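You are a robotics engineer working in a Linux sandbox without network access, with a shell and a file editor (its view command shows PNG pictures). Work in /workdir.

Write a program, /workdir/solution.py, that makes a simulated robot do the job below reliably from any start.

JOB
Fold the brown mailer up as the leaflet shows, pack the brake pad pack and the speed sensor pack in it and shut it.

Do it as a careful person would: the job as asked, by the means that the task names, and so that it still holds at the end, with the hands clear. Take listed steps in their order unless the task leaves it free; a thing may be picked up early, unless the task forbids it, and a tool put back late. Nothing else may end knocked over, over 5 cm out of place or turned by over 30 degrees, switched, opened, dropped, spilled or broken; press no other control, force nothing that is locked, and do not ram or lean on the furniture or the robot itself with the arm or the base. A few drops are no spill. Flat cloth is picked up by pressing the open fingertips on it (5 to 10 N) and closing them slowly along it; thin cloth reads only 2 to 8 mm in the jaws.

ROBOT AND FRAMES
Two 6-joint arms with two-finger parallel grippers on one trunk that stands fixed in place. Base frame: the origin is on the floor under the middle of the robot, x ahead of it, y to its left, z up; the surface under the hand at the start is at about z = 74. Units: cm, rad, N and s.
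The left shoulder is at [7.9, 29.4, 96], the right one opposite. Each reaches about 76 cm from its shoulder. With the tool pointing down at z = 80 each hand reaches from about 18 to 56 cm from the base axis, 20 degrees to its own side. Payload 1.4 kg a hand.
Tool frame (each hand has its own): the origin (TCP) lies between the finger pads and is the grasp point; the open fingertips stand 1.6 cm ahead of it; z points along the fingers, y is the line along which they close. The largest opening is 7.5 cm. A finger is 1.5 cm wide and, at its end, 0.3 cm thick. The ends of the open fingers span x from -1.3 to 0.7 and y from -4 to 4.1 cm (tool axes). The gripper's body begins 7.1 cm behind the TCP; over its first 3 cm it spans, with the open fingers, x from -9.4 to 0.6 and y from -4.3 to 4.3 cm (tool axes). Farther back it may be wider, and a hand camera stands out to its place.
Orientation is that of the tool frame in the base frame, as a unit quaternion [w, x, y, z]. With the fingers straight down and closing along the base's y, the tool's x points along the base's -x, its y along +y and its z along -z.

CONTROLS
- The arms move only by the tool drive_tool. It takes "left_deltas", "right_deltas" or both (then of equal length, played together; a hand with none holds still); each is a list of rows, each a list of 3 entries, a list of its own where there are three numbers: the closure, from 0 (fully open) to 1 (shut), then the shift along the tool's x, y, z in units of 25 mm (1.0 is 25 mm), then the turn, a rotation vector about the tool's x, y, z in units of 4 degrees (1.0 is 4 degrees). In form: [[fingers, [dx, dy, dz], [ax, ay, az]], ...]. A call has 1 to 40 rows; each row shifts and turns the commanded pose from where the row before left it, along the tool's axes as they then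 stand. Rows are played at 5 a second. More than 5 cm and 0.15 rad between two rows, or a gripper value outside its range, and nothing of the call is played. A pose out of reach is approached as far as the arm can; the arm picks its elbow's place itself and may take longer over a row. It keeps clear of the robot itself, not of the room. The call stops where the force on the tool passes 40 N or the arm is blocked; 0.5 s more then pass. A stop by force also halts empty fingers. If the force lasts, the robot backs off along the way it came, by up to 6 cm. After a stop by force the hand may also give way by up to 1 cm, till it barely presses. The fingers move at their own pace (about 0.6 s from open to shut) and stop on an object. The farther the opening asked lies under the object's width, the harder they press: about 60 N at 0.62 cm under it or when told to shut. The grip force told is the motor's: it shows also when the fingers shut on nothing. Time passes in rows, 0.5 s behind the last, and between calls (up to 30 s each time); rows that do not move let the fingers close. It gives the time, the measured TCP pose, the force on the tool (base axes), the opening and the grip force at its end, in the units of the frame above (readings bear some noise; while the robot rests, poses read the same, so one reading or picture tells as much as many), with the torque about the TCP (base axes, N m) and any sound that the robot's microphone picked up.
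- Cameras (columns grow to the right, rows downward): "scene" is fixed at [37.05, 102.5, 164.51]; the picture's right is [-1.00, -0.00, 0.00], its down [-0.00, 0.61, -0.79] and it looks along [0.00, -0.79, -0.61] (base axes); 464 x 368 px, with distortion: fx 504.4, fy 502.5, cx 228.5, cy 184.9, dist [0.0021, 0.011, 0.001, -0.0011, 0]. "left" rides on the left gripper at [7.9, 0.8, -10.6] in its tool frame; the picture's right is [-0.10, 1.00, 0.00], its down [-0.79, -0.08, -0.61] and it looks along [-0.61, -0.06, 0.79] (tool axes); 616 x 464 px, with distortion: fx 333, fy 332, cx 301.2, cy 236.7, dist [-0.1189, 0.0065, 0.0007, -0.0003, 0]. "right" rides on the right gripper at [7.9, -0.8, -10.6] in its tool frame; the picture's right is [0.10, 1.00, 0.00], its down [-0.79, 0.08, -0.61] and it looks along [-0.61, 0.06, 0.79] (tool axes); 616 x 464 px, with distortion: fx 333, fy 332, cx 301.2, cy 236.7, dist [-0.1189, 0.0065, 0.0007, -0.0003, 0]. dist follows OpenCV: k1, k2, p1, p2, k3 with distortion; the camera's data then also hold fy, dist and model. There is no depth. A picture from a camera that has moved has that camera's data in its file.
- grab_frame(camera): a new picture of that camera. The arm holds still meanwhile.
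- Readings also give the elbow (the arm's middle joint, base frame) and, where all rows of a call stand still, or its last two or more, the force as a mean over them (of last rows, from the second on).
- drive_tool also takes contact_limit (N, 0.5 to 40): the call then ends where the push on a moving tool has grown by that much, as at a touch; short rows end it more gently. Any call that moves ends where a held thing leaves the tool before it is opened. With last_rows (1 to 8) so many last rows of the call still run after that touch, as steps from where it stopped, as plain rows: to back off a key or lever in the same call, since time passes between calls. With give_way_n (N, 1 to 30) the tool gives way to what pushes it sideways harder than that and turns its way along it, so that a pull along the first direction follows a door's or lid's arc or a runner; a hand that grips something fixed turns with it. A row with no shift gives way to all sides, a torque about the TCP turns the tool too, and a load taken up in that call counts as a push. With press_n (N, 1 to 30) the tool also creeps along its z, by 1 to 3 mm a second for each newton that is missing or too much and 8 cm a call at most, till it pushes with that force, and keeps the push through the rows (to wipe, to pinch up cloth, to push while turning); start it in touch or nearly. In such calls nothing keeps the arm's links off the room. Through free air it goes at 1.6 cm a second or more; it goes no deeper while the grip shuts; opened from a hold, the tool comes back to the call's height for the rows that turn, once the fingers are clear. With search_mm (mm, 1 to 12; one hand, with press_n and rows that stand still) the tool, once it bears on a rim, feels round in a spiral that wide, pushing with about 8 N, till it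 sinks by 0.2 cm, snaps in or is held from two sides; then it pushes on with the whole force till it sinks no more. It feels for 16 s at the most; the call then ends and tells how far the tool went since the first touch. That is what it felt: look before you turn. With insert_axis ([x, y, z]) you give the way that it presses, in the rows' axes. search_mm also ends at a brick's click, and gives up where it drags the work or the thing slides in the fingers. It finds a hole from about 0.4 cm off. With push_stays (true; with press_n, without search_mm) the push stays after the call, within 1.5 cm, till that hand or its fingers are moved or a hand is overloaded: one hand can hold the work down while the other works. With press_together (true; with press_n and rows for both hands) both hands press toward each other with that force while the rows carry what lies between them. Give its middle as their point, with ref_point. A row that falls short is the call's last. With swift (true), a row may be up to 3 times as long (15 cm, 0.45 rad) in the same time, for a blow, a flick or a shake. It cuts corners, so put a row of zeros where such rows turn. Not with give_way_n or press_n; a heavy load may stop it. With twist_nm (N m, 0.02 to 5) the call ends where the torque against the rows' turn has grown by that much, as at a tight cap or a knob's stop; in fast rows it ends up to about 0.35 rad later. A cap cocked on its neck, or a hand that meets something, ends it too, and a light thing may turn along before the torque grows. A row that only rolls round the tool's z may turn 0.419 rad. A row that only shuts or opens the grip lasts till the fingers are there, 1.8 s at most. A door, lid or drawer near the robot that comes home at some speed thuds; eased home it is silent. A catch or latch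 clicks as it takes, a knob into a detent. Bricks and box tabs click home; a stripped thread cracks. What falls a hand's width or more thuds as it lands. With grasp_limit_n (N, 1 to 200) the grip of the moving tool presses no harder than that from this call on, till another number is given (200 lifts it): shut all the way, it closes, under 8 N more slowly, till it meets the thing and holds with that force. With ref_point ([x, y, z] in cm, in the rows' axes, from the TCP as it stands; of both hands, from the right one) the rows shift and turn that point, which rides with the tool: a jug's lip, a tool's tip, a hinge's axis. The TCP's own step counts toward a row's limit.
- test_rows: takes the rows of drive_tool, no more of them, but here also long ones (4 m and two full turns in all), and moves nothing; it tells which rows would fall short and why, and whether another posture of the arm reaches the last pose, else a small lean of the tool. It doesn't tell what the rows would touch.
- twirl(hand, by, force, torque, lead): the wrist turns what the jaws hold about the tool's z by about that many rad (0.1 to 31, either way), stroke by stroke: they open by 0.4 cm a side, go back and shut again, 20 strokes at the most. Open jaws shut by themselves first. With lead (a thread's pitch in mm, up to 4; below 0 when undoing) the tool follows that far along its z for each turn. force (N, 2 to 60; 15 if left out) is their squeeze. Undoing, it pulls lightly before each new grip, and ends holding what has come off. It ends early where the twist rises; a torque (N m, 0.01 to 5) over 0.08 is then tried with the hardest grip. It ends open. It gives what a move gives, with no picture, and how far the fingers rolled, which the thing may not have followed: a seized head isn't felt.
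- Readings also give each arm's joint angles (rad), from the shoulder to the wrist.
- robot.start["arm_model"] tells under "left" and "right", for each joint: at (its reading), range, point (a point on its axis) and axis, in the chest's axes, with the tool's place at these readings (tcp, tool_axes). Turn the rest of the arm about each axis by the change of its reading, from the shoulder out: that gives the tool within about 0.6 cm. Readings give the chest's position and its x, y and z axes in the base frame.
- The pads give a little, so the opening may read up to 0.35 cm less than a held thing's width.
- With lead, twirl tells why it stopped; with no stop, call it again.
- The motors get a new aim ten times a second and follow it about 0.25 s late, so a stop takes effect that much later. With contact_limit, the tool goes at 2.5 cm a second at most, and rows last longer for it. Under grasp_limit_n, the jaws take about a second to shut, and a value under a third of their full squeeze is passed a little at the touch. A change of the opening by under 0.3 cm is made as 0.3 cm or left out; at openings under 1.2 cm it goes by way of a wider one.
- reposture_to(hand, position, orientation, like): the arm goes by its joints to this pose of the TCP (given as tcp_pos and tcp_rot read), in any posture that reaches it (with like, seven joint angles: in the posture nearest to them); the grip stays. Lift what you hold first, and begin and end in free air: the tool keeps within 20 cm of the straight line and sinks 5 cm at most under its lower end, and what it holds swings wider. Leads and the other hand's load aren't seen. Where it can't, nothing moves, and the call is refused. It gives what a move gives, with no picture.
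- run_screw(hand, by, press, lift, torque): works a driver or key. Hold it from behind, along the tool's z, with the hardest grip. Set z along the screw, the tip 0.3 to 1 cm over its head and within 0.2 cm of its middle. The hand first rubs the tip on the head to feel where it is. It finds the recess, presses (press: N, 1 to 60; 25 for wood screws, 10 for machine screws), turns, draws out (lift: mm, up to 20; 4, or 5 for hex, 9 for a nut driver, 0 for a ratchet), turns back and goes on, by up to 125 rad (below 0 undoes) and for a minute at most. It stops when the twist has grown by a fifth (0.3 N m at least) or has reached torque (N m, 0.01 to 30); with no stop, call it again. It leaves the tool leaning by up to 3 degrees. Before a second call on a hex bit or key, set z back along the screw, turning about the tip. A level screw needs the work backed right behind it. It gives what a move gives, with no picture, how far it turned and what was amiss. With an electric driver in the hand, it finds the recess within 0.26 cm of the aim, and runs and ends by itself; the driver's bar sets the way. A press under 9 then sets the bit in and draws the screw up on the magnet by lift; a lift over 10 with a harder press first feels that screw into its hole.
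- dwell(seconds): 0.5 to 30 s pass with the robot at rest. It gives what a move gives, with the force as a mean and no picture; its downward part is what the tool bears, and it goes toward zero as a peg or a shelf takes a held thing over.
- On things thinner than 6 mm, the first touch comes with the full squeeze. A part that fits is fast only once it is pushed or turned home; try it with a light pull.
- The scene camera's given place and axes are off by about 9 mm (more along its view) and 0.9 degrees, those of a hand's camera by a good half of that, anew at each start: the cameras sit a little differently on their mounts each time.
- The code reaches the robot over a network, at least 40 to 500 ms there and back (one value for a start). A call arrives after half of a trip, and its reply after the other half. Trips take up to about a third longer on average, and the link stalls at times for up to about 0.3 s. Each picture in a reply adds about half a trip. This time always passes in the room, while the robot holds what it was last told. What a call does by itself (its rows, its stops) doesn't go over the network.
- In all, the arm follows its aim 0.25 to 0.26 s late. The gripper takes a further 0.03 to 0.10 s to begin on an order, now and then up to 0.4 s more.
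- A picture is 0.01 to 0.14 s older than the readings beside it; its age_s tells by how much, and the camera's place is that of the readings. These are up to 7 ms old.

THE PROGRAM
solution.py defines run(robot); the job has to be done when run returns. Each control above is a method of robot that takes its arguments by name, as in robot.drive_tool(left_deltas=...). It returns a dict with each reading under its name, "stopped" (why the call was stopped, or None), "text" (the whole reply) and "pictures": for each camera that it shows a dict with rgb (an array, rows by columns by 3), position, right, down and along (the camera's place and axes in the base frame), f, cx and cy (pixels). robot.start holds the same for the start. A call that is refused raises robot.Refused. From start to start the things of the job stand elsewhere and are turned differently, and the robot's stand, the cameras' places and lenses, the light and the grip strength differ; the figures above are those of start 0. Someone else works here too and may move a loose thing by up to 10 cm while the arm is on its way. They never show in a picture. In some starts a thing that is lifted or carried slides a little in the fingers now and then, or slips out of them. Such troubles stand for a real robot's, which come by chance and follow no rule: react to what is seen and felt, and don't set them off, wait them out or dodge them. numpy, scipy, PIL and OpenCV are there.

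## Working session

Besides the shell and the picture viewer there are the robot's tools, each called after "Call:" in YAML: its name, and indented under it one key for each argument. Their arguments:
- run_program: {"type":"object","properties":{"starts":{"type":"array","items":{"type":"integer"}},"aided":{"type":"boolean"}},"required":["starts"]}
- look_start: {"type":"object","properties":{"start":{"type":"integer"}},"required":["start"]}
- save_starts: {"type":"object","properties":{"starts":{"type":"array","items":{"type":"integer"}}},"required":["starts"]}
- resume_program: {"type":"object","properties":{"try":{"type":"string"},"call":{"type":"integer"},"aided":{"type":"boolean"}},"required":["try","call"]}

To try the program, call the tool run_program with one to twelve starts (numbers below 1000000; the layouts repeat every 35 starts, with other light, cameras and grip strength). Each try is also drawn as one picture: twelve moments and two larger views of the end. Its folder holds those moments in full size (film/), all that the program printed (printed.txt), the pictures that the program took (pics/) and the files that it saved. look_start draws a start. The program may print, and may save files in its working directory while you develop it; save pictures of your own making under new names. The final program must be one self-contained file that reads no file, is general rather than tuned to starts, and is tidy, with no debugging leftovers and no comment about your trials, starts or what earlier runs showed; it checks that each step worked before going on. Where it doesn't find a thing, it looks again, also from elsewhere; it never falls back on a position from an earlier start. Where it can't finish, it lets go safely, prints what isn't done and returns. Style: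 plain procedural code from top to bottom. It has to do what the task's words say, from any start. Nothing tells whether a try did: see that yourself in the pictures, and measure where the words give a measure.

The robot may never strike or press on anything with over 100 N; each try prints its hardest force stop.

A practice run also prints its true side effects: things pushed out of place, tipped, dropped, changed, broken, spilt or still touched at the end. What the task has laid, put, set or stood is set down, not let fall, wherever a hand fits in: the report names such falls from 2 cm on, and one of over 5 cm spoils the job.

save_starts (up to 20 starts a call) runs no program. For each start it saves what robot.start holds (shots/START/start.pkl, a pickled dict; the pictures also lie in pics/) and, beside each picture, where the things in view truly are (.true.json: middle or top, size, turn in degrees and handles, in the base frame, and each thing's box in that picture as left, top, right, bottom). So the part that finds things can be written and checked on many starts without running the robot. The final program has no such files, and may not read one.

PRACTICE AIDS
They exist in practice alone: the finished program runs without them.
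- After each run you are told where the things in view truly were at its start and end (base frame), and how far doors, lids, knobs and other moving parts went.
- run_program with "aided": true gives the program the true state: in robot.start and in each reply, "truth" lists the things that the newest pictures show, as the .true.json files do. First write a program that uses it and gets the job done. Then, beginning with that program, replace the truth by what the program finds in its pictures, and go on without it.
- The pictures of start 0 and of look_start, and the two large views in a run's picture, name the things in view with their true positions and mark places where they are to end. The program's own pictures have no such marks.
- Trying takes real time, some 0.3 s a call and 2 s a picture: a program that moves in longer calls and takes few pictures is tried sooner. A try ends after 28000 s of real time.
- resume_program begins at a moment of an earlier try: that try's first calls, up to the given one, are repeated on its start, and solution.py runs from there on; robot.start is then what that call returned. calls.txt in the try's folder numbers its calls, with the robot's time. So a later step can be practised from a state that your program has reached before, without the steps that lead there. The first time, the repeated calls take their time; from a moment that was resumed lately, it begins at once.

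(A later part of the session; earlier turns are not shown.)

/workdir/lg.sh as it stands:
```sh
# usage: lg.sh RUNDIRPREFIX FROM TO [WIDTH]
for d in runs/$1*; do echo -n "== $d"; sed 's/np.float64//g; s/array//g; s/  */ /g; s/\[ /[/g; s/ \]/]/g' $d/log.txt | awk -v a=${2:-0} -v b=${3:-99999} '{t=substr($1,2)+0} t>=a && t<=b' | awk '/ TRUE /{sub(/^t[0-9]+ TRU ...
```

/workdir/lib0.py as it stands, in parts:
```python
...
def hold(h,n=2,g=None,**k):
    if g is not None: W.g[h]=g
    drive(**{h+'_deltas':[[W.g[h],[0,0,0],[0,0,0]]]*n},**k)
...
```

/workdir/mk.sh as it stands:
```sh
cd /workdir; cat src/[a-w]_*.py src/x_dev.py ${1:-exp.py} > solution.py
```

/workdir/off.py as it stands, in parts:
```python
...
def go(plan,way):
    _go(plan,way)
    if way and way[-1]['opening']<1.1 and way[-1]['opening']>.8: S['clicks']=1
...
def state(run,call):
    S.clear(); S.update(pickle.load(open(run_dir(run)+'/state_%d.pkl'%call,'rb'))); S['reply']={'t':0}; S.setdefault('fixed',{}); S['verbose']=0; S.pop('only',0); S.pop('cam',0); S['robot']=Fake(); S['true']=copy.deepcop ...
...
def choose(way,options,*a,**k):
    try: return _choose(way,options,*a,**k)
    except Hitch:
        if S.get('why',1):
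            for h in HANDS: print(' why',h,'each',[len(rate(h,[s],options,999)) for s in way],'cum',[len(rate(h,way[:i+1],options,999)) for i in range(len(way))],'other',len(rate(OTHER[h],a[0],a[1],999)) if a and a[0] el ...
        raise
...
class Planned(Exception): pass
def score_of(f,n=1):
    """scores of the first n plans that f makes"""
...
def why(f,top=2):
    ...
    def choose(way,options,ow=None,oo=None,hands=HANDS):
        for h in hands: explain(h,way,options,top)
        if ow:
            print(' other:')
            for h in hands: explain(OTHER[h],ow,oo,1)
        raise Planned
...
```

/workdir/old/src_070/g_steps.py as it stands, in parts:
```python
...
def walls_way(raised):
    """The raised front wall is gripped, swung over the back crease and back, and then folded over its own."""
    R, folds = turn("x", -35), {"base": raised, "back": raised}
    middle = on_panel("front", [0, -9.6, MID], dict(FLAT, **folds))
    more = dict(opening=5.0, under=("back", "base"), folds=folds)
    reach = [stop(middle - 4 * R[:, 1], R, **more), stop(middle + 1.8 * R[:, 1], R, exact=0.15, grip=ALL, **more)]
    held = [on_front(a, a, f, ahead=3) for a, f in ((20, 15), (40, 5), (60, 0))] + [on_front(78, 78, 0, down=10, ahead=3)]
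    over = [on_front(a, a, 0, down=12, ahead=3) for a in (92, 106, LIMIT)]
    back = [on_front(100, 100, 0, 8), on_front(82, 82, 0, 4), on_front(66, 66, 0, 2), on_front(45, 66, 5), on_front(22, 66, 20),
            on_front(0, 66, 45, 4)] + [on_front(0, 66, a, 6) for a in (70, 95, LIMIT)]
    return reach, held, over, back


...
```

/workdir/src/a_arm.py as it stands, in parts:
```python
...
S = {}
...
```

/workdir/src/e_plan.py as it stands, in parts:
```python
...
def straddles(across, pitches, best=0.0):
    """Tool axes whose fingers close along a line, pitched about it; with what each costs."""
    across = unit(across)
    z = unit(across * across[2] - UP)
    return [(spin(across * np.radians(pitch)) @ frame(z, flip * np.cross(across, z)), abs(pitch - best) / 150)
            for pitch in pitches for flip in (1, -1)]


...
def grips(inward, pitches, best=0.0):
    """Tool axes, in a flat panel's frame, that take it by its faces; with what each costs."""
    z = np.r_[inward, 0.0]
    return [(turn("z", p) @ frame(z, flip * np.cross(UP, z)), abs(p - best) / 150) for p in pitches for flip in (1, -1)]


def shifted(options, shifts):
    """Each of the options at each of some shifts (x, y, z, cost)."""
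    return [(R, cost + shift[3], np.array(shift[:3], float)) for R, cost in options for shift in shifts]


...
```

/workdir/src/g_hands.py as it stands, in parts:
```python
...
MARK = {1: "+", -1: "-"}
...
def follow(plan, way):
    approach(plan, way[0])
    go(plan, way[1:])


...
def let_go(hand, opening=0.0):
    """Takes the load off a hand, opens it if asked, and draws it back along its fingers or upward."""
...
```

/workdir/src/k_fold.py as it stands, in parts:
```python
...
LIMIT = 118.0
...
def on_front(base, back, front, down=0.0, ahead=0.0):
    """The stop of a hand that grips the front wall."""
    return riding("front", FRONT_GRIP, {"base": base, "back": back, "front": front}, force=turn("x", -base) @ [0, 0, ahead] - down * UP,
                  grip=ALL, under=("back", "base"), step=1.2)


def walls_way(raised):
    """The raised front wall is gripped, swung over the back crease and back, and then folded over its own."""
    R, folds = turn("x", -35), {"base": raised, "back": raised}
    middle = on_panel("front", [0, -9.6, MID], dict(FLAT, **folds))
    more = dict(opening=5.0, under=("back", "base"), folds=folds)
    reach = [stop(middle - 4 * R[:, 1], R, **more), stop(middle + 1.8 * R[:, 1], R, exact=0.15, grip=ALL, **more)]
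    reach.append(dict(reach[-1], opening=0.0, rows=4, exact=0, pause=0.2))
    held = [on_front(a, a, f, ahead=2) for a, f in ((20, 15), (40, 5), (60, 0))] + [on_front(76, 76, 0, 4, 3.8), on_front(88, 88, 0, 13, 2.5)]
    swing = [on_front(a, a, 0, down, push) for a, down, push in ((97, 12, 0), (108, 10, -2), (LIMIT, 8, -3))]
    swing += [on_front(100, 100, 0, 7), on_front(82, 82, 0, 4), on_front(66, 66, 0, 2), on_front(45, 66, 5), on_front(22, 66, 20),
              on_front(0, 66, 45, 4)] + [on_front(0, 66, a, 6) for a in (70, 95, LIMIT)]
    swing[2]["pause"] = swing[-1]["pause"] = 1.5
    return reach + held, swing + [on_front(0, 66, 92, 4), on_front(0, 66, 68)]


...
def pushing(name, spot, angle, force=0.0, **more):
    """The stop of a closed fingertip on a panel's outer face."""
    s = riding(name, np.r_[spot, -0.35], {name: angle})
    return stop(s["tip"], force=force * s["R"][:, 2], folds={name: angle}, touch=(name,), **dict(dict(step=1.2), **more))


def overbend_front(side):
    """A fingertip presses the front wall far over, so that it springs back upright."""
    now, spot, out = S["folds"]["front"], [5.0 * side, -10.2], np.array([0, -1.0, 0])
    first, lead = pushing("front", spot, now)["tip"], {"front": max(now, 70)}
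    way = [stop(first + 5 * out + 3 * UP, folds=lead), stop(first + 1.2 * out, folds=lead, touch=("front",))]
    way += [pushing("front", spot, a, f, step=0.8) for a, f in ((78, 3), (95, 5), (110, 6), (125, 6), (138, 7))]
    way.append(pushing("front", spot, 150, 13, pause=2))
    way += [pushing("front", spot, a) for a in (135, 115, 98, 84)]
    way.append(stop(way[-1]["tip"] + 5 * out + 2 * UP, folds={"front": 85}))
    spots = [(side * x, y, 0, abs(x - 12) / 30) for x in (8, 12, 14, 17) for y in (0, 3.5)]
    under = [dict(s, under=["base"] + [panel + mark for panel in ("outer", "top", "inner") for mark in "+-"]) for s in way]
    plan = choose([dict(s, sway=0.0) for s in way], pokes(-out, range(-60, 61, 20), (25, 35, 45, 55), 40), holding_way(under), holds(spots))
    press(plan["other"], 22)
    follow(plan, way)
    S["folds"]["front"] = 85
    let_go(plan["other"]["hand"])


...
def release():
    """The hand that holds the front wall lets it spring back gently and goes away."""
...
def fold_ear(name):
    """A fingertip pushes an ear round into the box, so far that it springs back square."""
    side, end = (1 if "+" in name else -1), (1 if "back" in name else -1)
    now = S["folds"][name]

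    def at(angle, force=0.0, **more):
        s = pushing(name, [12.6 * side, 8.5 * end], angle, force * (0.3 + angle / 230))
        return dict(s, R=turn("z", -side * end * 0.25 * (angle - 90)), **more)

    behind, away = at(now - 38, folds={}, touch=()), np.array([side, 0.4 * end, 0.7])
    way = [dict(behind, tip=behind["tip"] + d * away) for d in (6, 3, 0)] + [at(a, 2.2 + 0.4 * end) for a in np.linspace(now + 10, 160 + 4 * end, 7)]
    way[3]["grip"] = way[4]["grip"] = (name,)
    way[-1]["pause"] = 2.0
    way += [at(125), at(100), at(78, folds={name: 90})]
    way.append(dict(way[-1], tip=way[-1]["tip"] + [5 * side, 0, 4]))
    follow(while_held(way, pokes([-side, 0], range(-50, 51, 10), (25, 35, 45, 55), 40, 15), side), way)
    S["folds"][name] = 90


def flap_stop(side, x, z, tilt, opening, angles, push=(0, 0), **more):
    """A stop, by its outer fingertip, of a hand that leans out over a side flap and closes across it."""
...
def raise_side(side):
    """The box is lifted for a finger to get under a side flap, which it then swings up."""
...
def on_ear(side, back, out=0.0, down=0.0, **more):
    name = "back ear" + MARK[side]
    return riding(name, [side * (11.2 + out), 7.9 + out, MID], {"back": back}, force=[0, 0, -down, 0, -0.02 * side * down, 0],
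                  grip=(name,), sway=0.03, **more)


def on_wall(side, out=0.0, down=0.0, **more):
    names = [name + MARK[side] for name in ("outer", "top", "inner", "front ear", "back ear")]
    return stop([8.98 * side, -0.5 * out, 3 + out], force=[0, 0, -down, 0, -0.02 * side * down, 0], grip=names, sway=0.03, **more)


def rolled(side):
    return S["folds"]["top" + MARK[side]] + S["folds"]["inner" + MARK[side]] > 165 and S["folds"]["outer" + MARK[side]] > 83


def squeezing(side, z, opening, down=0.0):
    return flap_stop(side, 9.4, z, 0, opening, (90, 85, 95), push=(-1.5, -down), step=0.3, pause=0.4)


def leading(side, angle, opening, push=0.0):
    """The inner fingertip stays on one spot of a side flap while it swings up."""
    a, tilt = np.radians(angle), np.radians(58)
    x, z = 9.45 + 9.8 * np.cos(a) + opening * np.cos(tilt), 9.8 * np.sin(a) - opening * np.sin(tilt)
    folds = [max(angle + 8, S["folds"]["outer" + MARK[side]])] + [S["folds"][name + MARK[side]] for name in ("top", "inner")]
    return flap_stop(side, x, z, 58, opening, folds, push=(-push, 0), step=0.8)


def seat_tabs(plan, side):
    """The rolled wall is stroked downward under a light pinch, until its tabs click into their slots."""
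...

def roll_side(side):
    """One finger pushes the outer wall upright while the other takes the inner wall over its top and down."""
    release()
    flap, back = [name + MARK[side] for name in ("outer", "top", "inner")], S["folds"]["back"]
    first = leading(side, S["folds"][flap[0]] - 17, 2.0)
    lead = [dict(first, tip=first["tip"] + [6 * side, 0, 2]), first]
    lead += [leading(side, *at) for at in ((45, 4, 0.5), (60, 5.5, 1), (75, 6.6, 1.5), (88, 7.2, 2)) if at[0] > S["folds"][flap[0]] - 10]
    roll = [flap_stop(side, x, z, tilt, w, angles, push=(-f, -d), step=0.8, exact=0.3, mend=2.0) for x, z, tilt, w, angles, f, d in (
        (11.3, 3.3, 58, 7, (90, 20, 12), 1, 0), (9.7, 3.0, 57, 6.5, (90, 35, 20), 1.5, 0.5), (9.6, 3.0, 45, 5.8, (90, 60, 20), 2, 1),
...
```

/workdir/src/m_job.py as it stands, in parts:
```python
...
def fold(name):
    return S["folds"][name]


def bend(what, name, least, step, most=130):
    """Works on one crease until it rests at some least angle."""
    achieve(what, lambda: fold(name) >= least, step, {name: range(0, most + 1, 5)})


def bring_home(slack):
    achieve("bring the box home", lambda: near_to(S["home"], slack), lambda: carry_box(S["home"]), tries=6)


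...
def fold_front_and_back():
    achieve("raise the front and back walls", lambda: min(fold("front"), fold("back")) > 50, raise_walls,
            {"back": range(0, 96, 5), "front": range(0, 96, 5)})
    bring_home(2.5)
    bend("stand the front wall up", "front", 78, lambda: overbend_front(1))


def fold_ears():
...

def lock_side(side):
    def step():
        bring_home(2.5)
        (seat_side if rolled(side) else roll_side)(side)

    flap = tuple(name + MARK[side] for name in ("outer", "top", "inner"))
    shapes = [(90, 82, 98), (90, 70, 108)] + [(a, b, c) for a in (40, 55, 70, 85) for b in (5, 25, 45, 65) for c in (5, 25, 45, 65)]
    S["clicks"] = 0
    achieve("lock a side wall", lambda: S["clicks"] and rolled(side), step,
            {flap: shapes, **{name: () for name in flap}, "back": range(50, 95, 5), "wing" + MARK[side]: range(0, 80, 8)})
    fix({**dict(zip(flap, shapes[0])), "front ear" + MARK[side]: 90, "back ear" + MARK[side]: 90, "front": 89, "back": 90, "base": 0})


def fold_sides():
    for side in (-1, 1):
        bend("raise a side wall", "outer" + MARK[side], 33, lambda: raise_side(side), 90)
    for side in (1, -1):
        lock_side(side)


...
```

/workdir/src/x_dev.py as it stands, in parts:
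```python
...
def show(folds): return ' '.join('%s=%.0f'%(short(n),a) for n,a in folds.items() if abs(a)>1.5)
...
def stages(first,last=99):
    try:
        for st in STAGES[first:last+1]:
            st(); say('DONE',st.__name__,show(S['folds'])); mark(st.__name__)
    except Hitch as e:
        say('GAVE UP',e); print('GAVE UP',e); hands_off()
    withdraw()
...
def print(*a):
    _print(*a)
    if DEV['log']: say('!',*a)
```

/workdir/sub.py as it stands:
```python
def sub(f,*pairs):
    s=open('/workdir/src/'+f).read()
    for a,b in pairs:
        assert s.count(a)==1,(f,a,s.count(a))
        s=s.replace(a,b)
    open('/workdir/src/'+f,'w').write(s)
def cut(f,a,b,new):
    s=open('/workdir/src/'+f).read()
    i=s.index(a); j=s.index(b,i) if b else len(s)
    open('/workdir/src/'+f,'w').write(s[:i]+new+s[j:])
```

```bash
cd /workdir; python3 - <<'E'
exec(open('sub.py').read())
sub('k_fold.py',("[on_front(76, 76, 0, 4, 3.8), on_front(88, 88, 0, 13, 2.5)]","[on_front(76, 76, 0, 4, 4.5), on_front(88, 88, 0, 15, 4.5)]"),
("swing = [on_front(a, a, 0, down, push) for a, down, push in ((97, 12, 0), (108, 10, -2), (LIMIT, 8, -3))]","swing = [on_front(a, a, f, 15, push) for a, f, push in ((97, 5, 2), (108, 8, -1), (LIMIT, 8, -4))]"),
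("[on_front(100, 100, 0, 7), on_front(82","[on_front(100, 100, 0, 8), on_front(82"))
E
cat > /tmp/t.py <<'E'
exec(open('/workdir/off.py').read())
for call in (196,215,231):
    state('091_start5',call); print(call,S['box'],show(S['folds']))
state('091_start1',247); print(S['box'],show(S['folds']))
for back in (40,45,50,55,60,65):
    state('091_start1',247); S.pop('hold',None); S['folds']['back']=back; S['folds']['front']=85; S['box']=S['home'].copy()
    for name in ('back ear+','back ear-'):
        S['folds']['back ear+']=0 if name=='back ear+' else 88
        print(back,name,[round(p['score'],2) for p in score_of(lambda: fold_ear(name))])
state('091_start1',247); S.pop('hold',None); S['folds']['back']=45
why(lambda: fold_ear('back ear-'))
E
python3 /tmp/t.py; python3 sm.py 091
```

```text
196 [ 42.1  -0.2 -90.8] front=83 back=52
215 [ 41.5  -0.1 -91. ] front=91 back=43 fe+=95 be+=85
231 [ 41.6  -0.1 -91.2] front=89 back=42 fe+=92 be+=84
[ 42.7  -1.1 -90.6] front=89 back=40 fe+=92 be+=87
40 back ear+ []
40 back ear- []
45 back ear+ [np.float64(0.07)]
45 back ear- [np.float64(0.27)]
50 back ear+ [np.float64(0.07)]
50 back ear- [np.float64(0.27)]
55 back ear+ [np.float64(0.06)]
55 back ear- [np.float64(0.27)]
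60 back ear+ [np.float64(0.32)]
60 back ear- [np.float64(0.37)]
65 back ear+ [np.float64(0.74)]
65 back ear- [np.float64(0.74)]
 left -0.04 tilt55 az40 | 2:-0.0 touched/table
 left -0.09 tilt35 az30 | 0:joint0.0 q[ 1.3 -0.6  0.5]; 2:-0.1 back ear-/fing
 other:
 right 3.29 tilt90 az90 | 0:3.3 touched/table; 1:3.3 touched/table; 2:3.3 touched/table; 3:3.3 touched/table; 4:3.3 touched/table; 5:3.3 touched/table; 6:3.3 touched/table; 7:3.3 touched/table; 8:3.3 touched/table; 9:3.3 touched/table; 10:3.3 touched/table; 11:3.3 touched/table; 12:3.3 touched/table; 13:3.3 touched/table; 15:3.3 touched/table; 16:3.3 touched/table
 left 3.29 tilt90 az80 | 0:3.3 touched/table; 1:3.3 touched/table; 2:3.3 touched/table; 3:3.3 touched/table; 4:3.3 touched/table; 5:3.3 touched/table; 6:3.3 touched/table; 7:3.3 touched/table; 8:3.3 touched/table; 9:3.3 touched/table; 10:3.3 touched/table; 11:3.3 touched/table; 12:3.3 touched/table; 13:3.3 touched/table; 14:joint3.6 q[ 1.  -0.1 -0.7]; 15:3.3 touched/table; 16:3.3 touched/table
== 091_start1 setbrakpadpackasid{}47; setspeesenspackasid{}70; turnblan{}89; turnblan{}107; #lay_out t336
   raisfronandbackwall{back=51/51 front=66/65}176; brinboxhome{}195; brinboxhome{}211; stanfronwallup{fe-=1/-11 fe+=-0/-11}226; #fold_front_and_back t566
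   p0.07 foldbackear{fe-=1/-11 fe+=-0/-11 be+=86/86}241; foldfronear{fe-=0/-11 fe+=92/92}247; !fold the back ear: the hands find no room for this foldbackear{fe-=1/-11 be-=1/0}252; !fold the back ear: the hands find no room for this foldbackear{fe-=2/-11 be-=1/0}254; !fold the back ear: the hands find no room for this foldbackear{fe-=2/-11 be-=1/0}256; !fold the back ear: the hands find no room for this foldbackear{fe-=2/-11 be-=1/0}258; !GAVE UP could not fold the back ear
== 091_start2 setbrakpadpackasid{}45; setspeesenspackasid{}62; turnblan{}79; #lay_out t205
   raisfronandbackwall{back=46/48 front=66/64}149; !raise the front and back walls: the hands find no room for this raisfronandbackwall{back=46/48 front=65/64}151; !raise the front and back walls: the hands find no room for this raisfronandbackwall{back=46/48 front=66/64}153; !raise the front and back walls: the hands find no room for this raisfronandbackwall{back=46/48 front=66/64}155; !GAVE UP could not raise the front and back walls
== 091_start3 ERR[0.1, 0.9, 1.3]@26 setspeesenspackasid{}46; turnblan{}64; turnblan{}81; #lay_out t234
   raisfronandbackwall{back=48/48 front=63/63}150; !raise the front and back walls: the hands find no room for this raisfronandbackwall{back=48/48 front=63/63}152; !raise the front and back walls: the hands find no room for this raisfronandbackwall{back=48/48 front=63/63}154; !raise the front and back walls: the hands find no room for this raisfronandbackwall{back=48/48 front=63/63}156; !GAVE UP could not raise the front and back walls
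== 091_start5 setbrakpadpackasid{}44; setspeesenspackasid{}62; turnblan{}79; #lay_out t236
   raisfronandbackwall{back=53/53 front=62/63}148; ERR[0.9, 0.5, 0.3]@163 brinboxhome{}163; ERR[1.0, 0.4, 0.3]@167 brinboxhome{}181; stanfronwallup{fe-=-0/-8 fe+=-0/-8}196; #fold_front_and_back t434
   p0.28 ERR[0.9, 0.6, 0.6]@199 foldbackear{fe-=-0/-8 fe+=-0/-8 be+=85/85}209; ERR[0.9, 0.6, 1.0]@215 foldfronear{fe-=-0/-8 fe+=95/94}215; p0.11 ERR[1.2, 0.6, 0.5]@227 foldbackear{fe-=-0/-8 be-=1/0}231; p0.18 foldbackear{fe-=-0/-8 be-=91/90}237; foldfronear{fe-=92/92}243; #fold_ears t580
   raissidewall{outer-=40/39}258; ERR[0.9, 0.5, 0.6]@288 raissidewall{outer+=44/42}288; STOP(t756 row 2 (right hand): the force on the tool passed its limit a) !lock a side wall: the right hand was held up locksidewall{top+=74/78 be+=81/90}346; H:click, click locksidewall{inner-=2/-2}375; brinboxhome{inner-=2/-2 outer-=15/19}394; !lock a side wall: the hands find no room for this locksidewall{inner-=3/-2 outer-=15/19}396; !lock a side wall: the hands find no room for this locksidewall{inner-=3/-2 outer-=15/19}398; !lock a side wall: the hands find no room for this locksidewall{inner-=3/-2 outer-=15/19}400; !lock a side wall: the hands find no room for this locksidewall{inner-=3/-2 outer-=15/19}402; !GAVE UP could not lock a side wall
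```

```bash
cd /workdir; sh lg.sh 091_start5 690 900 200; sed -n '325,345p' runs/091_start5*/calls.txt | cut -c1-260
```

```text
== runs/091_start5
t691 obs294 lr 0.89 [40.9 -1. -90.6] err[-0.7 0.6 0.2] 
t707 obs303 r 0.83 [41.4 -1.1 -88.4] err[-0.5 0.8 0.4] top+=1/6 
t747 STOP row 5 (right hand): the held thing left the tool 
t756 STOP row 2 (right hand): the force on the tool passed its limit at 40 N (the reading 
t756 ! lock a side wall: the right hand was held up
t779 obs346 lr 0.95 [41.5 -0.9 -89.3] err[-0.5 0.4 0.3] top+=74/78 be+=81/90  M346
t779 plan left 1.00 [0. -1. 0.] tilt20 az90 
t791 obs350 lr 0.87 [41.7 -0.8 -89.4] err[-0.3 0.5 0.2] be+=81/90 
t830 HEARD click, click
t842 obs375 lr 0.94 [41.1 4.9 -99.3] err[-0.5 0.6 0.5] inner-=2/-2 cpu3 M375
t848 plan left 1.00 [0. 0. 0.] tilt90 az90 
t858 obs380 lr 0.86 [41. 4.9 -99.1] err[-0.6 0.6 0.8] 
t882 obs394 lr 0.94 [42. -0.1 -89.3] err[-0.3 0.5 0.7] inner-=2/-2 outer-=15/19  M394
t882 ! lock a side wall: the hands find no room for this
t882 obs396 lr 0.95 [42. -0.1 -89.3] err[-0.3 0.5 0.7] inner-=3/-2 outer-=15/19  M396
t882 ! lock a side wall: the hands find no room for this
t882 obs398 lr 0.94 [42. -0.2 -89.3] err[-0.3 0.4 0.7] inner-=3/-2 outer-=15/19  M398
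t882 ! lock a side wall: the hands find no room for this
t882 obs400 lr 0.93 [42. -0.2 -89.3] err[-0.3 0.4 0.7] inner-=3/-2 outer-=15/19  M400
t882 ! lock a side wall: the hands find no room for this
t882 obs402 lr 0.93 [42. -0.2 -89.3] err[-0.3 0.4 0.7] inner-=3/-2 outer-=15/19  M402
t882 GAVE UP could not lock a side wall
t882 ! GAVE UP could not lock a side wall
325 737.2 s drive_tool
326 738.1 s drive_tool
327 739.0 s drive_tool
328 740.7 s drive_tool
329 743.0 s drive_tool
330 744.7 s drive_tool
331 746.8 s drive_tool
332 748.5 s drive_tool
333 749.8 s drive_tool
334 752.6 s drive_tool
335 754.9 s drive_tool
336 756.0 s drive_tool
337 756.9 s drive_tool
338 758.4 s drive_tool
339 759.9 s drive_tool
340 761.4 s drive_tool
341 762.9 s drive_tool
342 764.4 s drive_tool
343 772.6 s drive_tool
344 778.9 s drive_tool
345 779.2 s grab_frame
```

```bash
cd /workdir; python3 - <<'E'
exec(open('sub.py').read())
sub('k_fold.py',
("""    now = S["folds"][name]

    def at(angle, force=0.0, **more):
        s = pushing(name, [12.6 * side, 8.5 * end], angle""","""    now, spot = S["folds"][name], [12.6 * side, end * (8.5 + np.clip((65 - S["folds"][name.split()[0]]) / 18, 0, 1.2))]

    def at(angle, force=0.0, **more):
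        s = pushing(name, spot, angle"""),
("""    S["folds"]["front"] = 85
    let_go(plan["other"]["hand"])""","""    S["folds"].update({"front": 85, "front ear+": -8, "front ear-": -8})
    let_go(plan["other"]["hand"])"""))
cut('k_fold.py','def roll_side(side):',None,'''def steady_across(side, way, options):
    """Plans a way at one side wall while the other hand holds the box by the far side, and has it take that hold."""
    back = S["folds"]["back"]
    if rolled(-side):
        reach = [on_wall(-side, 6, opening=4), on_wall(-side, opening=4, exact=0.15), on_wall(-side, rows=4, pause=0.2)]
        held, choices = [on_wall(-side, down=14)] * 2, options
    else:
        reach = [on_ear(-side, back, 5.5, opening=3), on_ear(-side, back, opening=3, exact=0.15), on_ear(-side, back, rows=4, pause=0.2)]
        held = [on_ear(-side, angle, down=down) for angle, down in ((back, 6), (max(back, 79), 12), (87, 12))]
        choices = shifted(grips([0, -1], [side * p for p in range(25, 61, 5)], side * 30), [(0, 0, 0, 0)])
    plan = choose([dict(s, folds=dict(s["folds"], back=max(back, 88)), sway=0.06) for s in way], options, held[-1:] * len(way) + reach, choices)
    follow(plan["other"], reach + held[:-1])
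    S["folds"].update(held[-2].get("folds", {}))
    return plan, held[-1:]


def roll_side(side):
    """One finger pushes the outer wall upright while the other takes the inner wall over its top and down."""
    release()
    flap = [name + MARK[side] for name in ("outer", "top", "inner")]
    if rolled(side):
        lead = [dict(squeezing(side, z, 3.0), force=np.zeros(6), step=1, exact=exact) for z, exact in ((9, 0), (7, 0.2))]
        roll = [dict(squeezing(side, 3.0, 3.0), force=np.zeros(6), step=1)]
    else:
        first = leading(side, S["folds"][flap[0]] - 17, 2.0)
        lead = [dict(first, tip=first["tip"] + [6 * side, 0, 2]), first]
        lead += [leading(side, *at) for at in ((45, 4, 0.5), (60, 5.5, 1), (75, 6.6, 1.5), (88, 7.2, 2)) if at[0] > S["folds"][flap[0]] - 10]
        roll = [flap_stop(side, x, z, tilt, w, angles, push=(-f, -d), step=0.8, exact=0.3, mend=2.0) for x, z, tilt, w, angles, f, d in (
            (11.3, 3.3, 58, 7, (90, 20, 12), 1, 0), (9.7, 3.0, 57, 6.5, (90, 35, 20), 1.5, 0.5), (9.6, 3.0, 45, 5.8, (90, 60, 20), 2, 1),
            (9.6, 3.0, 32, 5.1, (90, 85, 20), 2.5, 1), (9.55, 2.8, 16, 4.3, (90, 95, 35), 2.5, 1), (9.5, 2.3, 2, 3.3, (90, 95, 55), 2.5, 1))]
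    options = shifted(straddles([1, 0, 0], range(-45, 46, 5)), [(0, -y, 0, y / 20) for y in (0, 1)])
    plan, upright = steady_across(side, lead + roll + [squeezing(side, 1.5, 1.7, 12)], options)
    follow(plan, lead)
    go(plan["other"], upright)
    go(plan, roll)
    S["clicks"] = 0
    go(plan, [squeezing(side, z, w, down) for z, w, down in ((2.4, 2.5, 0), (2.7, 1.9, -2), (3.0, 1.4, -3))])
    seat_tabs(plan, side)
    let_go(plan["other"]["hand"], 3.5)
    S["folds"].update(zip(flap, (90, 82, 98) if S["clicks"] else (55, 50, 40)), back=87)
''')
sub('m_job.py',("""        bring_home(2.5)
        (seat_side if rolled(side) else roll_side)(side)
""","""        bring_home(2.5)
        lift_flap(side, 30)
        roll_side(side)
"""),
("""        bend("raise a side wall", "outer" + MARK[side], 33, lambda: raise_side(side), 90)
""","""        lift_flap(side, 33)
"""),
("def lock_side(side):",'''def lift_flap(side, least):
    bend("raise a side wall", "outer" + MARK[side], least, lambda: raise_side(side), 90)


def lock_side(side):'''),
("""lambda: min(fold("front"), fold("back")) > 50""","""lambda: min(fold("front"), fold("back")) > 40"""))
E
cat > /tmp/t.py <<'E'
exec(open('/workdir/off.py').read())
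for back in (40,45,50,55,60,65):
    state('091_start1',247); S.pop('hold',None); S['folds']['back']=back; S['folds']['front']=85; S['box']=S['home'].copy()
    for name in ('back ear+','back ear-'):
        S['folds']['back ear+']=0 if name=='back ear+' else 88
        print(back,name,[round(p['score'],2) for p in score_of(lambda: fold_ear(name))])
state('091_start5',346); print(show(S['folds'])); print([round(p['score'],2) for p in score_of(lambda: roll_side(1))])
state('091_start5',394); print(show(S['folds'])); print([round(p['score'],2) for p in score_of(lambda: raise_side(-1))])
stages(3)
E
python3 /tmp/t.py 2>&1 | cut -c1-200 | tail -50
```

```text
40 back ear+ [np.float64(0.07)]
40 back ear- [np.float64(0.25)]
45 back ear+ [np.float64(0.27)]
45 back ear- [np.float64(0.32)]
50 back ear+ [np.float64(0.47)]
50 back ear- [np.float64(0.52)]
55 back ear+ [np.float64(0.38)]
55 back ear- [np.float64(0.42)]
60 back ear+ [np.float64(0.53)]
60 back ear- [np.float64(0.55)]
65 back ear+ [np.float64(0.74)]
65 back ear- [np.float64(0.74)]
front=84 back=83 fe+=88 be+=81 outer+=89 top+=74 inner+=100 fe-=93 be-=91 outer-=35 inner-=2
[np.float64(0.8)]
front=89 back=90 fe+=90 be+=90 outer+=90 top+=82 inner+=98 fe-=92 be-=88 outer-=15 inner-=2
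[np.float64(1.0)]
t0 plan left 1.00 [0. 0. 0.] tilt20 az90 | [6. 0. 0.] tilt90 az100
t41 plan right 0.14 [0. 0. 0.] tilt35 az90 | [0. 0. 0.] tilt90 az-40
t82 plan left 0.86 [0. 0. 0.] tilt40 az90 | [ 0. -1.  0.] tilt25 az90
t134 DONE fold_sides front=89 back=90 fe+=90 be+=90 outer+=90 top+=82 inner+=98 fe-=90 be-=90 outer-=90 top-=82 inner-=98
t134 plan left 0.67 [0. 0. 0.] tilt30 az90 
t152 slid [0. 0. 0.] {'miss': 9}
t164 plan left 0.67 [0. 0. 0.] tilt30 az90 
t183 slid [0. 0. 0.] {'miss': 9}
t195 plan left 0.67 [0. 0. 0.] tilt30 az90 
t214 slid [0. 0. 0.] {'miss': 9}
t226 plan left 0.67 [0. 0. 0.] tilt30 az90 
t244 slid [0. 0. 0.] {'miss': 9}
t256 plan left 0.67 [0. 0. 0.] tilt30 az90 
t275 slid [0. 0. 0.] {'miss': 9}
t287 plan left 0.67 [0. 0. 0.] tilt30 az90 
t306 slid [0. 0. 0.] {'miss': 9}
t318 GAVE UP could not pack the brake pad pack
GAVE UP could not pack the brake pad pack
```

```bash
cd /workdir; cat exp.py; sh mk.sh
```

```text
def run(robot):
    begin(robot)
    stages(0)
```

Call:
run_program:
  starts: [1,2,3,4]
  aided: true

```text
start 1: the program ran to its end; ended at 1708 s after 653 calls; force stops 0; side effects: sensor pack was dropped, not set down; speed sensor pack was let fall 20 cm into its place; picture: runs/092_start1/film.png
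truly, at the start (base frame, cm): brown mailer middle [49.8, -9.5, 74.1], turned -114.0 degrees; brake pad pack middle [40.8, 19.3, 74.8], turned -9.0 degrees; brown mailer inside top [50.2, -9.7, 74.3], turned -114.0 degrees; speed sensor pack middle [54.4, -38.2, 74.8], turned 180.0 degrees; brown mailer right front ear middle [37.5, -16.5, 74.1], turned to -0.0 degrees (shut 90.0, open 0.0); brown mailer right inner wall middle [42.2, -26.5, 74.1], turned to 0.0 degrees (shut 90.0, open 0.0); brown mailer right wall top middle [43.5, -23.6, 74.1], turned to 0.0 degrees (shut 90.0, open 0.0); brown mailer right outer wall middle [44.8, -20.7, 74.1], turned to -0.0 degrees (shut 90.0, open 0.0); brown mailer front wall middle [42.1, -6.0, 74.1], turned to 0.0 degrees (shut 90.0, open 0.0); brown mailer right back ear middle [52.8, -23.4, 74.1], turned to 0.0 degrees (shut 90.0, open 0.0); brown mailer left front ear middle [46.9, 4.4, 74.1], turned to -0.0 degrees (shut 90.0, open 0.0); brown mailer back wall middle [57.7, -13.0, 74.1], turned to -0.0 degrees (shut 90.0, open 0.0); brown mailer right lid wing middle [61.2, -25.9, 74.1], turned to 0.0 degrees (shut 90.0, open 0.0); brown mailer left outer wall middle [54.9, 1.7, 74.1], turned to -0.0 degrees (shut 90.0, open 0.0); brown mailer left wall top middle [56.2, 4.6, 74.1], turned to 0.0 degrees (shut 90.0, open 0.0); brown mailer left inner wall middle [57.5, 7.5, 74.1], turned to 0.0 degrees (shut 90.0, open 0.0)
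truly, at the end (base frame, cm): brown mailer middle [42.2, -0.7, 74.1], turned -91.0 degrees; brake pad pack middle [41.7, 2.5, 75.1], turned -1.0 degrees; brown mailer inside top [42.6, -0.7, 74.3], turned -91.0 degrees; speed sensor pack middle [39.3, -52.9, 74.8], turned -147.0 degrees; brown mailer right lid wing middle [46.8, -10.8, 85.6], turned to 31.5 degrees (shut 90.0, open 0.0); brown mailer left lid wing middle [48.3, 9.5, 85.5], turned to 0.7 degrees (shut 90.0, open 0.0); brown mailer right wall top middle [42.1, -9.7, 80.0], turned to 81.1 degrees (shut 90.0, open 0.0); brown mailer left wall top middle [42.4, 8.3, 80.0], turned to 81.2 degrees (shut 90.0, open 0.0); brown mailer right outer wall middle [42.1, -10.1, 77.1], turned to 89.6 degrees (shut 90.0, open 0.0); brown mailer right front ear middle [38.9, -9.7, 77.0], turned to 89.5 degrees (shut 90.0, open 0.0); brown mailer left outer wall middle [42.4, 8.6, 77.1], turned to 89.6 degrees (shut 90.0, open 0.0); brown mailer left front ear middle [39.2, 8.4, 77.0], turned to 89.5 degrees (shut 90.0, open 0.0); brown mailer right inner wall middle [42.1, -9.3, 77.2], turned to 98.1 degrees (shut 90.0, open 0.0); brown mailer tuck flap middle [48.3, -0.8, 93.5], turned to 0.2 degrees (shut 90.0, open 0.0); brown mailer left inner wall middle [42.4, 7.9, 77.2], turned to 98.0 degrees (shut 90.0, open 0.0); brown mailer right back ear middle [45.3, -9.8, 77.0], turned to 89.5 degrees (shut 90.0, open 0.0)
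truly, parts that move: brown mailer right front ear turns from 90 (shut) to 0 (open) degrees: -0 at the start, -27.2 to 167.4 on the way, 89.5 at the end; brown mailer right inner wall turns from 90 (shut) to 0 (open) degrees: 0 at the start, 0 to 111 on the way, 98.1 at the end; brown mailer right wall top turns from 90 (shut) to 0 (open) degrees: 0 at the start, 0 to 98.1 on the way, 81.1 at the end; brown mailer right outer wall turns from 90 (shut) to 0 (open) degrees: -0 at the start, -0.9 to 90.5 on the way, 89.6 at the end; brown mailer front wall turns from 90 (shut) to 0 (open) degrees: 0 at the start, -8.9 to 148.4 on the way, 89.1 at the end; brown mailer right back ear turns from 90 (shut) to 0 (open) degrees: 0 at the start, -0.2 to 152.9 on the way, 89.5 at the end; brown mailer left front ear turns from 90 (shut) to 0 (open) degrees: -0 at the start, -27.2 to 169 on the way, 89.5 at the end; brown mailer back wall turns from 90 (shut) to 0 (open) degrees: -0 at the start, -0 to 135.3 on the way, 89.2 at the end
pack the speed sensor pack: the right arm was stopped on its way
pack the speed sensor pack: the right hand was held up
pack the speed sensor pack: the right hand was held up
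pack the speed sensor pack: the right hand was held up
pack the speed sensor pack: the right hand was held up
pack the speed sensor pack: the right hand was held up
GAVE UP could not pack the speed sensor pack

start 2: the program ran to its end; ended at 328 s after 169 calls; force stops 1, the hardest at 40 N; side effects: mailer left inner is still touched; picture: runs/092_start2/film.png
truly, at the start (base frame, cm): brown mailer middle [52.5, -7.0, 74.1], turned 73.0 degrees; brake pad pack middle [43.0, 28.3, 74.8], turned -77.0 degrees; brown mailer inside top [52.1, -6.9, 74.3], turned 73.0 degrees; speed sensor pack middle [32.5, -28.8, 74.8], turned -44.0 degrees; brown mailer left back ear middle [41.0, -15.5, 74.1], turned to 0.0 degrees (shut 90.0, open 0.0); brown mailer left lid wing middle [33.1, -11.8, 74.1], turned to 0.0 degrees (shut 90.0, open 0.0); brown mailer right lid wing middle [39.3, 7.9, 74.1], turned to 0.0 degrees (shut 90.0, open 0.0); brown mailer tuck flap middle [28.6, 0.4, 74.1], turned to -0.0 degrees (shut 90.0, open 0.0); brown mailer left wall top middle [47.8, -21.8, 74.1], turned to 0.0 degrees (shut 90.0, open 0.0); brown mailer left outer wall middle [48.8, -18.7, 74.1], turned to -0.0 degrees (shut 90.0, open 0.0); brown mailer lid middle [36.3, -2.0, 74.1], turned to -0.0 degrees (shut 90.0, open 0.0); brown mailer left inner wall middle [46.9, -24.8, 74.1], turned to 0.0 degrees (shut 90.0, open 0.0); brown mailer back wall middle [44.3, -4.5, 74.1], turned to -0.0 degrees (shut 90.0, open 0.0); brown mailer right back ear middle [47.9, 6.4, 74.1], turned to 0.0 degrees (shut 90.0, open 0.0); brown mailer left front ear middle [57.1, -20.5, 74.1], turned to -0.0 degrees (shut 90.0, open 0.0); brown mailer right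 outer wall middle [56.1, 4.7, 74.1], turned to -0.0 degrees (shut 90.0, open 0.0)
truly, at the end (base frame, cm): brown mailer middle [33.5, 16.3, 77.3], turned 24.0 degrees; brake pad pack middle [39.9, 42.4, 74.8], turned -163.0 degrees; brown mailer inside top [33.3, 16.7, 77.2], turned 24.0 degrees; speed sensor pack middle [40.1, -41.7, 74.8], turned -19.0 degrees; brown mailer right front ear middle [46.8, 14.5, 82.0], turned to 0.0 degrees (shut 90.0, open 0.0); brown mailer right outer wall middle [44.7, 21.2, 77.3], turned to 0.6 degrees (shut 90.0, open 0.0); brown mailer front wall middle [36.3, 9.8, 82.0], turned to 2.2 degrees (shut 90.0, open 0.0); brown mailer right back ear middle [41.0, 27.8, 74.5], turned to 1.3 degrees (shut 90.0, open 0.0); brown mailer right inner wall middle [50.5, 23.9, 77.4], turned to -0.0 degrees (shut 90.0, open 0.0); brown mailer right lid wing middle [36.4, 35.1, 75.2], turned to 0.4 degrees (shut 90.0, open 0.0); brown mailer back wall middle [30.4, 23.3, 74.4], turned to 38.2 degrees (shut 90.0, open 0.0); brown mailer lid middle [27.0, 30.9, 75.1], turned to 0.1 degrees (shut 90.0, open 0.0); brown mailer tuck flap middle [23.8, 38.2, 75.9], turned to 0.2 degrees (shut 90.0, open 0.0); brown mailer left front ear middle [25.8, 5.3, 81.9], turned to 0.0 degrees (shut 90.0, open 0.0); brown mailer left outer wall middle [22.3, 11.3, 77.1], turned to -1.9 degrees (shut 90.0, open 0.0); brown mailer left lid wing middle [17.5, 26.8, 75.2], turned to 1.0 degrees (shut 90.0, open 0.0)
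truly, parts that move: brown mailer left back ear turns from 90 (shut) to 0 (open) degrees: 0 at the start, 0 to 1.1 on the way, 1.1 at the end; brown mailer left lid wing turns from 90 (shut) to 0 (open) degrees: 0 at the start, 0 to 1 on the way, 1 at the end; brown mailer right lid wing turns from 90 (shut) to 0 (open) degrees: 0 at the start, 0 to 0.4 on the way, 0.4 at the end; brown mailer tuck flap turns from 90 (shut) to 0 (open) degrees: -0 at the start, -0 to 0.2 on the way, 0.2 at the end; brown mailer left wall top turns from 90 (shut) to 0 (open) degrees: 0 at the start, -1.3 to 0.2 on the way, -1.3 at the end; brown mailer left outer wall turns from 90 (shut) to 0 (open) degrees: -0 at the start, -1.9 to 2.8 on the way, -1.9 at the end; brown mailer lid turns from 90 (shut) to 0 (open) degrees: -0 at the start, -0 to 0.5 on the way, 0.1 at the end; brown mailer left inner wall turns from 90 (shut) to 0 (open) degrees: 0 at the start, -1 to 0 on the way, -1 at the end
raise the front and back walls: the right hand was held up
GAVE UP the mailer is not to be seen

start 3: the program ran to its end; ended at 1473 s after 754 calls; force stops 0; side effects: none; picture: runs/092_start3/film.png
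truly, at the start (base frame, cm): brown mailer middle [45.9, -7.3, 74.1], turned 99.0 degrees; brake pad pack middle [37.6, 42.4, 74.8], turned -130.0 degrees; brown mailer inside top [45.5, -7.4, 74.3], turned 99.0 degrees; speed sensor pack middle [32.6, -32.7, 74.8], turned -109.0 degrees; brown mailer lid middle [29.2, -10.0, 74.1], turned to -0.0 degrees (shut 90.0, open 0.0); brown mailer left lid wing middle [30.7, -20.2, 74.1], turned to 0.0 degrees (shut 90.0, open 0.0); brown mailer back wall middle [37.4, -8.7, 74.1], turned to -0.0 degrees (shut 90.0, open 0.0); brown mailer tuck flap middle [21.2, -11.3, 74.1], turned to -0.0 degrees (shut 90.0, open 0.0); brown mailer left back ear middle [39.4, -20.0, 74.1], turned to 0.0 degrees (shut 90.0, open 0.0); brown mailer right lid wing middle [27.5, 0.2, 74.1], turned to 0.0 degrees (shut 90.0, open 0.0); brown mailer right back ear middle [35.8, 2.7, 74.1], turned to 0.0 degrees (shut 90.0, open 0.0); brown mailer left outer wall middle [47.8, -19.4, 74.1], turned to -0.0 degrees (shut 90.0, open 0.0); brown mailer left wall top middle [48.3, -22.6, 74.1], turned to 0.0 degrees (shut 90.0, open 0.0); brown mailer left inner wall middle [48.8, -25.8, 74.1], turned to 0.0 degrees (shut 90.0, open 0.0); brown mailer right outer wall middle [44.0, 4.8, 74.1], turned to -0.0 degrees (shut 90.0, open 0.0); brown mailer front wall middle [54.3, -6.0, 74.1], turned to 0.0 degrees (shut 90.0, open 0.0)
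truly, at the end (base frame, cm): brown mailer middle [48.5, 0.0, 74.1], turned -87.0 degrees; brake pad pack middle [46.6, 3.6, 75.1], turned -178.0 degrees; brown mailer inside top [48.9, 0.1, 74.3], turned -87.0 degrees; speed sensor pack middle [47.5, -3.8, 75.1], turned -176.0 degrees; brown mailer right lid wing middle [48.7, -7.8, 81.6], turned to 100.7 degrees (shut 90.0, open 0.0); brown mailer right wall top middle [49.0, -9.0, 80.0], turned to 79.8 degrees (shut 90.0, open 0.0); brown mailer left lid wing middle [47.7, 8.1, 81.5], turned to 92.9 degrees (shut 90.0, open 0.0); brown mailer left wall top middle [47.9, 9.0, 80.0], turned to 83.5 degrees (shut 90.0, open 0.0); brown mailer right outer wall middle [49.0, -9.3, 77.1], turned to 89.6 degrees (shut 90.0, open 0.0); brown mailer tuck flap middle [42.8, -0.3, 85.5], turned to 57.6 degrees (shut 90.0, open 0.0); brown mailer left outer wall middle [47.9, 9.4, 77.1], turned to 89.6 degrees (shut 90.0, open 0.0); brown mailer left inner wall middle [48.0, 8.7, 77.2], turned to 95.7 degrees (shut 90.0, open 0.0); brown mailer lid middle [49.5, 0.1, 83.2], turned to 52.6 degrees (shut 90.0, open 0.0); brown mailer front wall middle [42.9, -0.3, 77.0], turned to 90.9 degrees (shut 90.0, open 0.0); brown mailer back wall middle [54.0, 0.4, 77.1], turned to 91.3 degrees (shut 90.0, open 0.0)
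truly, parts that move: brown mailer lid turns from 90 (shut) to 0 (open) degrees: -0 at the start, -4.1 to 83.9 on the way, 52.6 at the end; brown mailer left lid wing turns from 90 (shut) to 0 (open) degrees: 0 at the start, 0 to 172 on the way, 92.9 at the end; brown mailer back wall turns from 90 (shut) to 0 (open) degrees: -0 at the start, -0 to 135.3 on the way, 91.3 at the end; brown mailer tuck flap turns from 90 (shut) to 0 (open) degrees: -0 at the start, -1.3 to 116.1 on the way, 57.6 at the end; brown mailer left back ear turns from 90 (shut) to 0 (open) degrees: 0 at the start, -0.6 to 161.1 on the way, 89.5 at the end; brown mailer right lid wing turns from 90 (shut) to 0 (open) degrees: 0 at the start, -8.8 to 172 on the way, 100.7 at the end; brown mailer right back ear turns from 90 (shut) to 0 (open) degrees: 0 at the start, -0.2 to 155.8 on the way, 89.5 at the end; brown mailer left outer wall turns from 90 (shut) to 0 (open) degrees: -0 at the start, -0.5 to 90.5 on the way, 89.6 at the end
lock a side wall: the right hand was held up
bring the tuck into the box: the mailer is not where it was
GAVE UP could not bring the tuck into the box

start 4: the program ran to its end; ended at 581 s after 243 calls; force stops 9, the hardest at 40 N; side effects: none; picture: runs/092_start4/film.png
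truly, at the start (base frame, cm): brown mailer middle [45.1, -20.3, 74.1], turned 153.0 degrees; brake pad pack middle [61.9, -4.9, 74.8], turned -6.0 degrees; brown mailer inside top [45.0, -20.6, 74.3], turned 153.0 degrees; speed sensor pack middle [31.7, -59.2, 74.8], turned -96.0 degrees; brown mailer tuck flap middle [33.9, -42.5, 74.1], turned to -0.0 degrees (shut 90.0, open 0.0); brown mailer right lid wing middle [28.2, -30.8, 74.1], turned to 0.0 degrees (shut 90.0, open 0.0); brown mailer lid middle [37.5, -35.4, 74.1], turned to -0.0 degrees (shut 90.0, open 0.0); brown mailer back wall middle [41.3, -27.9, 74.1], turned to -0.0 degrees (shut 90.0, open 0.0); brown mailer right back ear middle [31.1, -22.6, 74.1], turned to 0.0 degrees (shut 90.0, open 0.0); brown mailer left lid wing middle [46.7, -40.1, 74.1], turned to 0.0 degrees (shut 90.0, open 0.0); brown mailer left back ear middle [51.6, -33.0, 74.1], turned to 0.0 degrees (shut 90.0, open 0.0); brown mailer right outer wall middle [34.2, -14.7, 74.1], turned to -0.0 degrees (shut 90.0, open 0.0); brown mailer right wall top middle [31.3, -13.3, 74.1], turned to -0.0 degrees (shut 90.0, open 0.0); brown mailer right inner wall middle [28.5, -11.8, 74.1], turned to -0.0 degrees (shut 90.0, open 0.0); brown mailer left outer wall middle [56.1, -25.8, 74.1], turned to -0.0 degrees (shut 90.0, open 0.0); brown mailer left wall top middle [59.0, -27.3, 74.1], turned to 0.0 degrees (shut 90.0, open 0.0)
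truly, at the end (base frame, cm): brown mailer middle [39.1, -13.2, 74.2], turned 46.0 degrees; brake pad pack middle [17.0, -62.4, 74.8], turned -72.0 degrees; brown mailer inside top [38.8, -12.9, 74.3], turned 46.0 degrees; speed sensor pack middle [31.7, -59.2, 74.8], turned -96.0 degrees; brown mailer left front ear middle [37.2, -27.3, 74.2], turned to -0.0 degrees (shut 90.0, open 0.0); brown mailer right lid wing middle [33.9, 6.0, 74.1], turned to 0.0 degrees (shut 90.0, open 0.0); brown mailer right back ear middle [40.9, 0.9, 74.1], turned to 0.1 degrees (shut 90.0, open 0.0); brown mailer left inner wall middle [26.2, -26.7, 74.2], turned to -0.0 degrees (shut 90.0, open 0.0); brown mailer left wall top middle [28.4, -24.4, 74.2], turned to -0.0 degrees (shut 90.0, open 0.0); brown mailer left outer wall middle [30.6, -22.1, 74.2], turned to 0.0 degrees (shut 90.0, open 0.0); brown mailer front wall middle [45.2, -19.1, 74.2], turned to 0.0 degrees (shut 90.0, open 0.0); brown mailer tuck flap middle [21.0, 4.0, 73.9], turned to -0.0 degrees (shut 90.0, open 0.0); brown mailer lid middle [26.8, -1.5, 74.1], turned to -0.7 degrees (shut 90.0, open 0.0); brown mailer right inner wall middle [52.0, 0.3, 74.2], turned to 0.2 degrees (shut 90.0, open 0.0); brown mailer right wall top middle [49.8, -2.0, 74.2], turned to -0.2 degrees (shut 90.0, open 0.0); brown mailer right outer wall middle [47.5, -4.3, 74.2], turned to 0.0 degrees (shut 90.0, open 0.0)
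truly, parts that move: brown mailer tuck flap turns from 90 (shut) to 0 (open) degrees: -0 at the start, -0 to -0 on the way, -0 at the end; brown mailer right lid wing turns from 90 (shut) to 0 (open) degrees: 0 at the start, 0 to 0.1 on the way, 0 at the end; brown mailer lid turns from 90 (shut) to 0 (open) degrees: -0 at the start, -0.7 to -0 on the way, -0.7 at the end; brown mailer back wall turns from 90 (shut) to 0 (open) degrees: -0 at the start, -0.2 to -0 on the way, -0.1 at the end; brown mailer right back ear turns from 90 (shut) to 0 (open) degrees: 0 at the start, 0 to 0.1 on the way, 0.1 at the end; brown mailer left lid wing turns from 90 (shut) to 0 (open) degrees: 0 at the start, 0 to 0.1 on the way, 0.1 at the end; brown mailer left back ear turns from 90 (shut) to 0 (open) degrees: 0 at the start, 0 to 0.1 on the way, 0.1 at the end; brown mailer right outer wall turns from 90 (shut) to 0 (open) degrees: -0 at the start, -0.1 to -0 on the way, 0 at the end
set the brake pad pack aside: the right hand was held up
GAVE UP could not turn the blank
```

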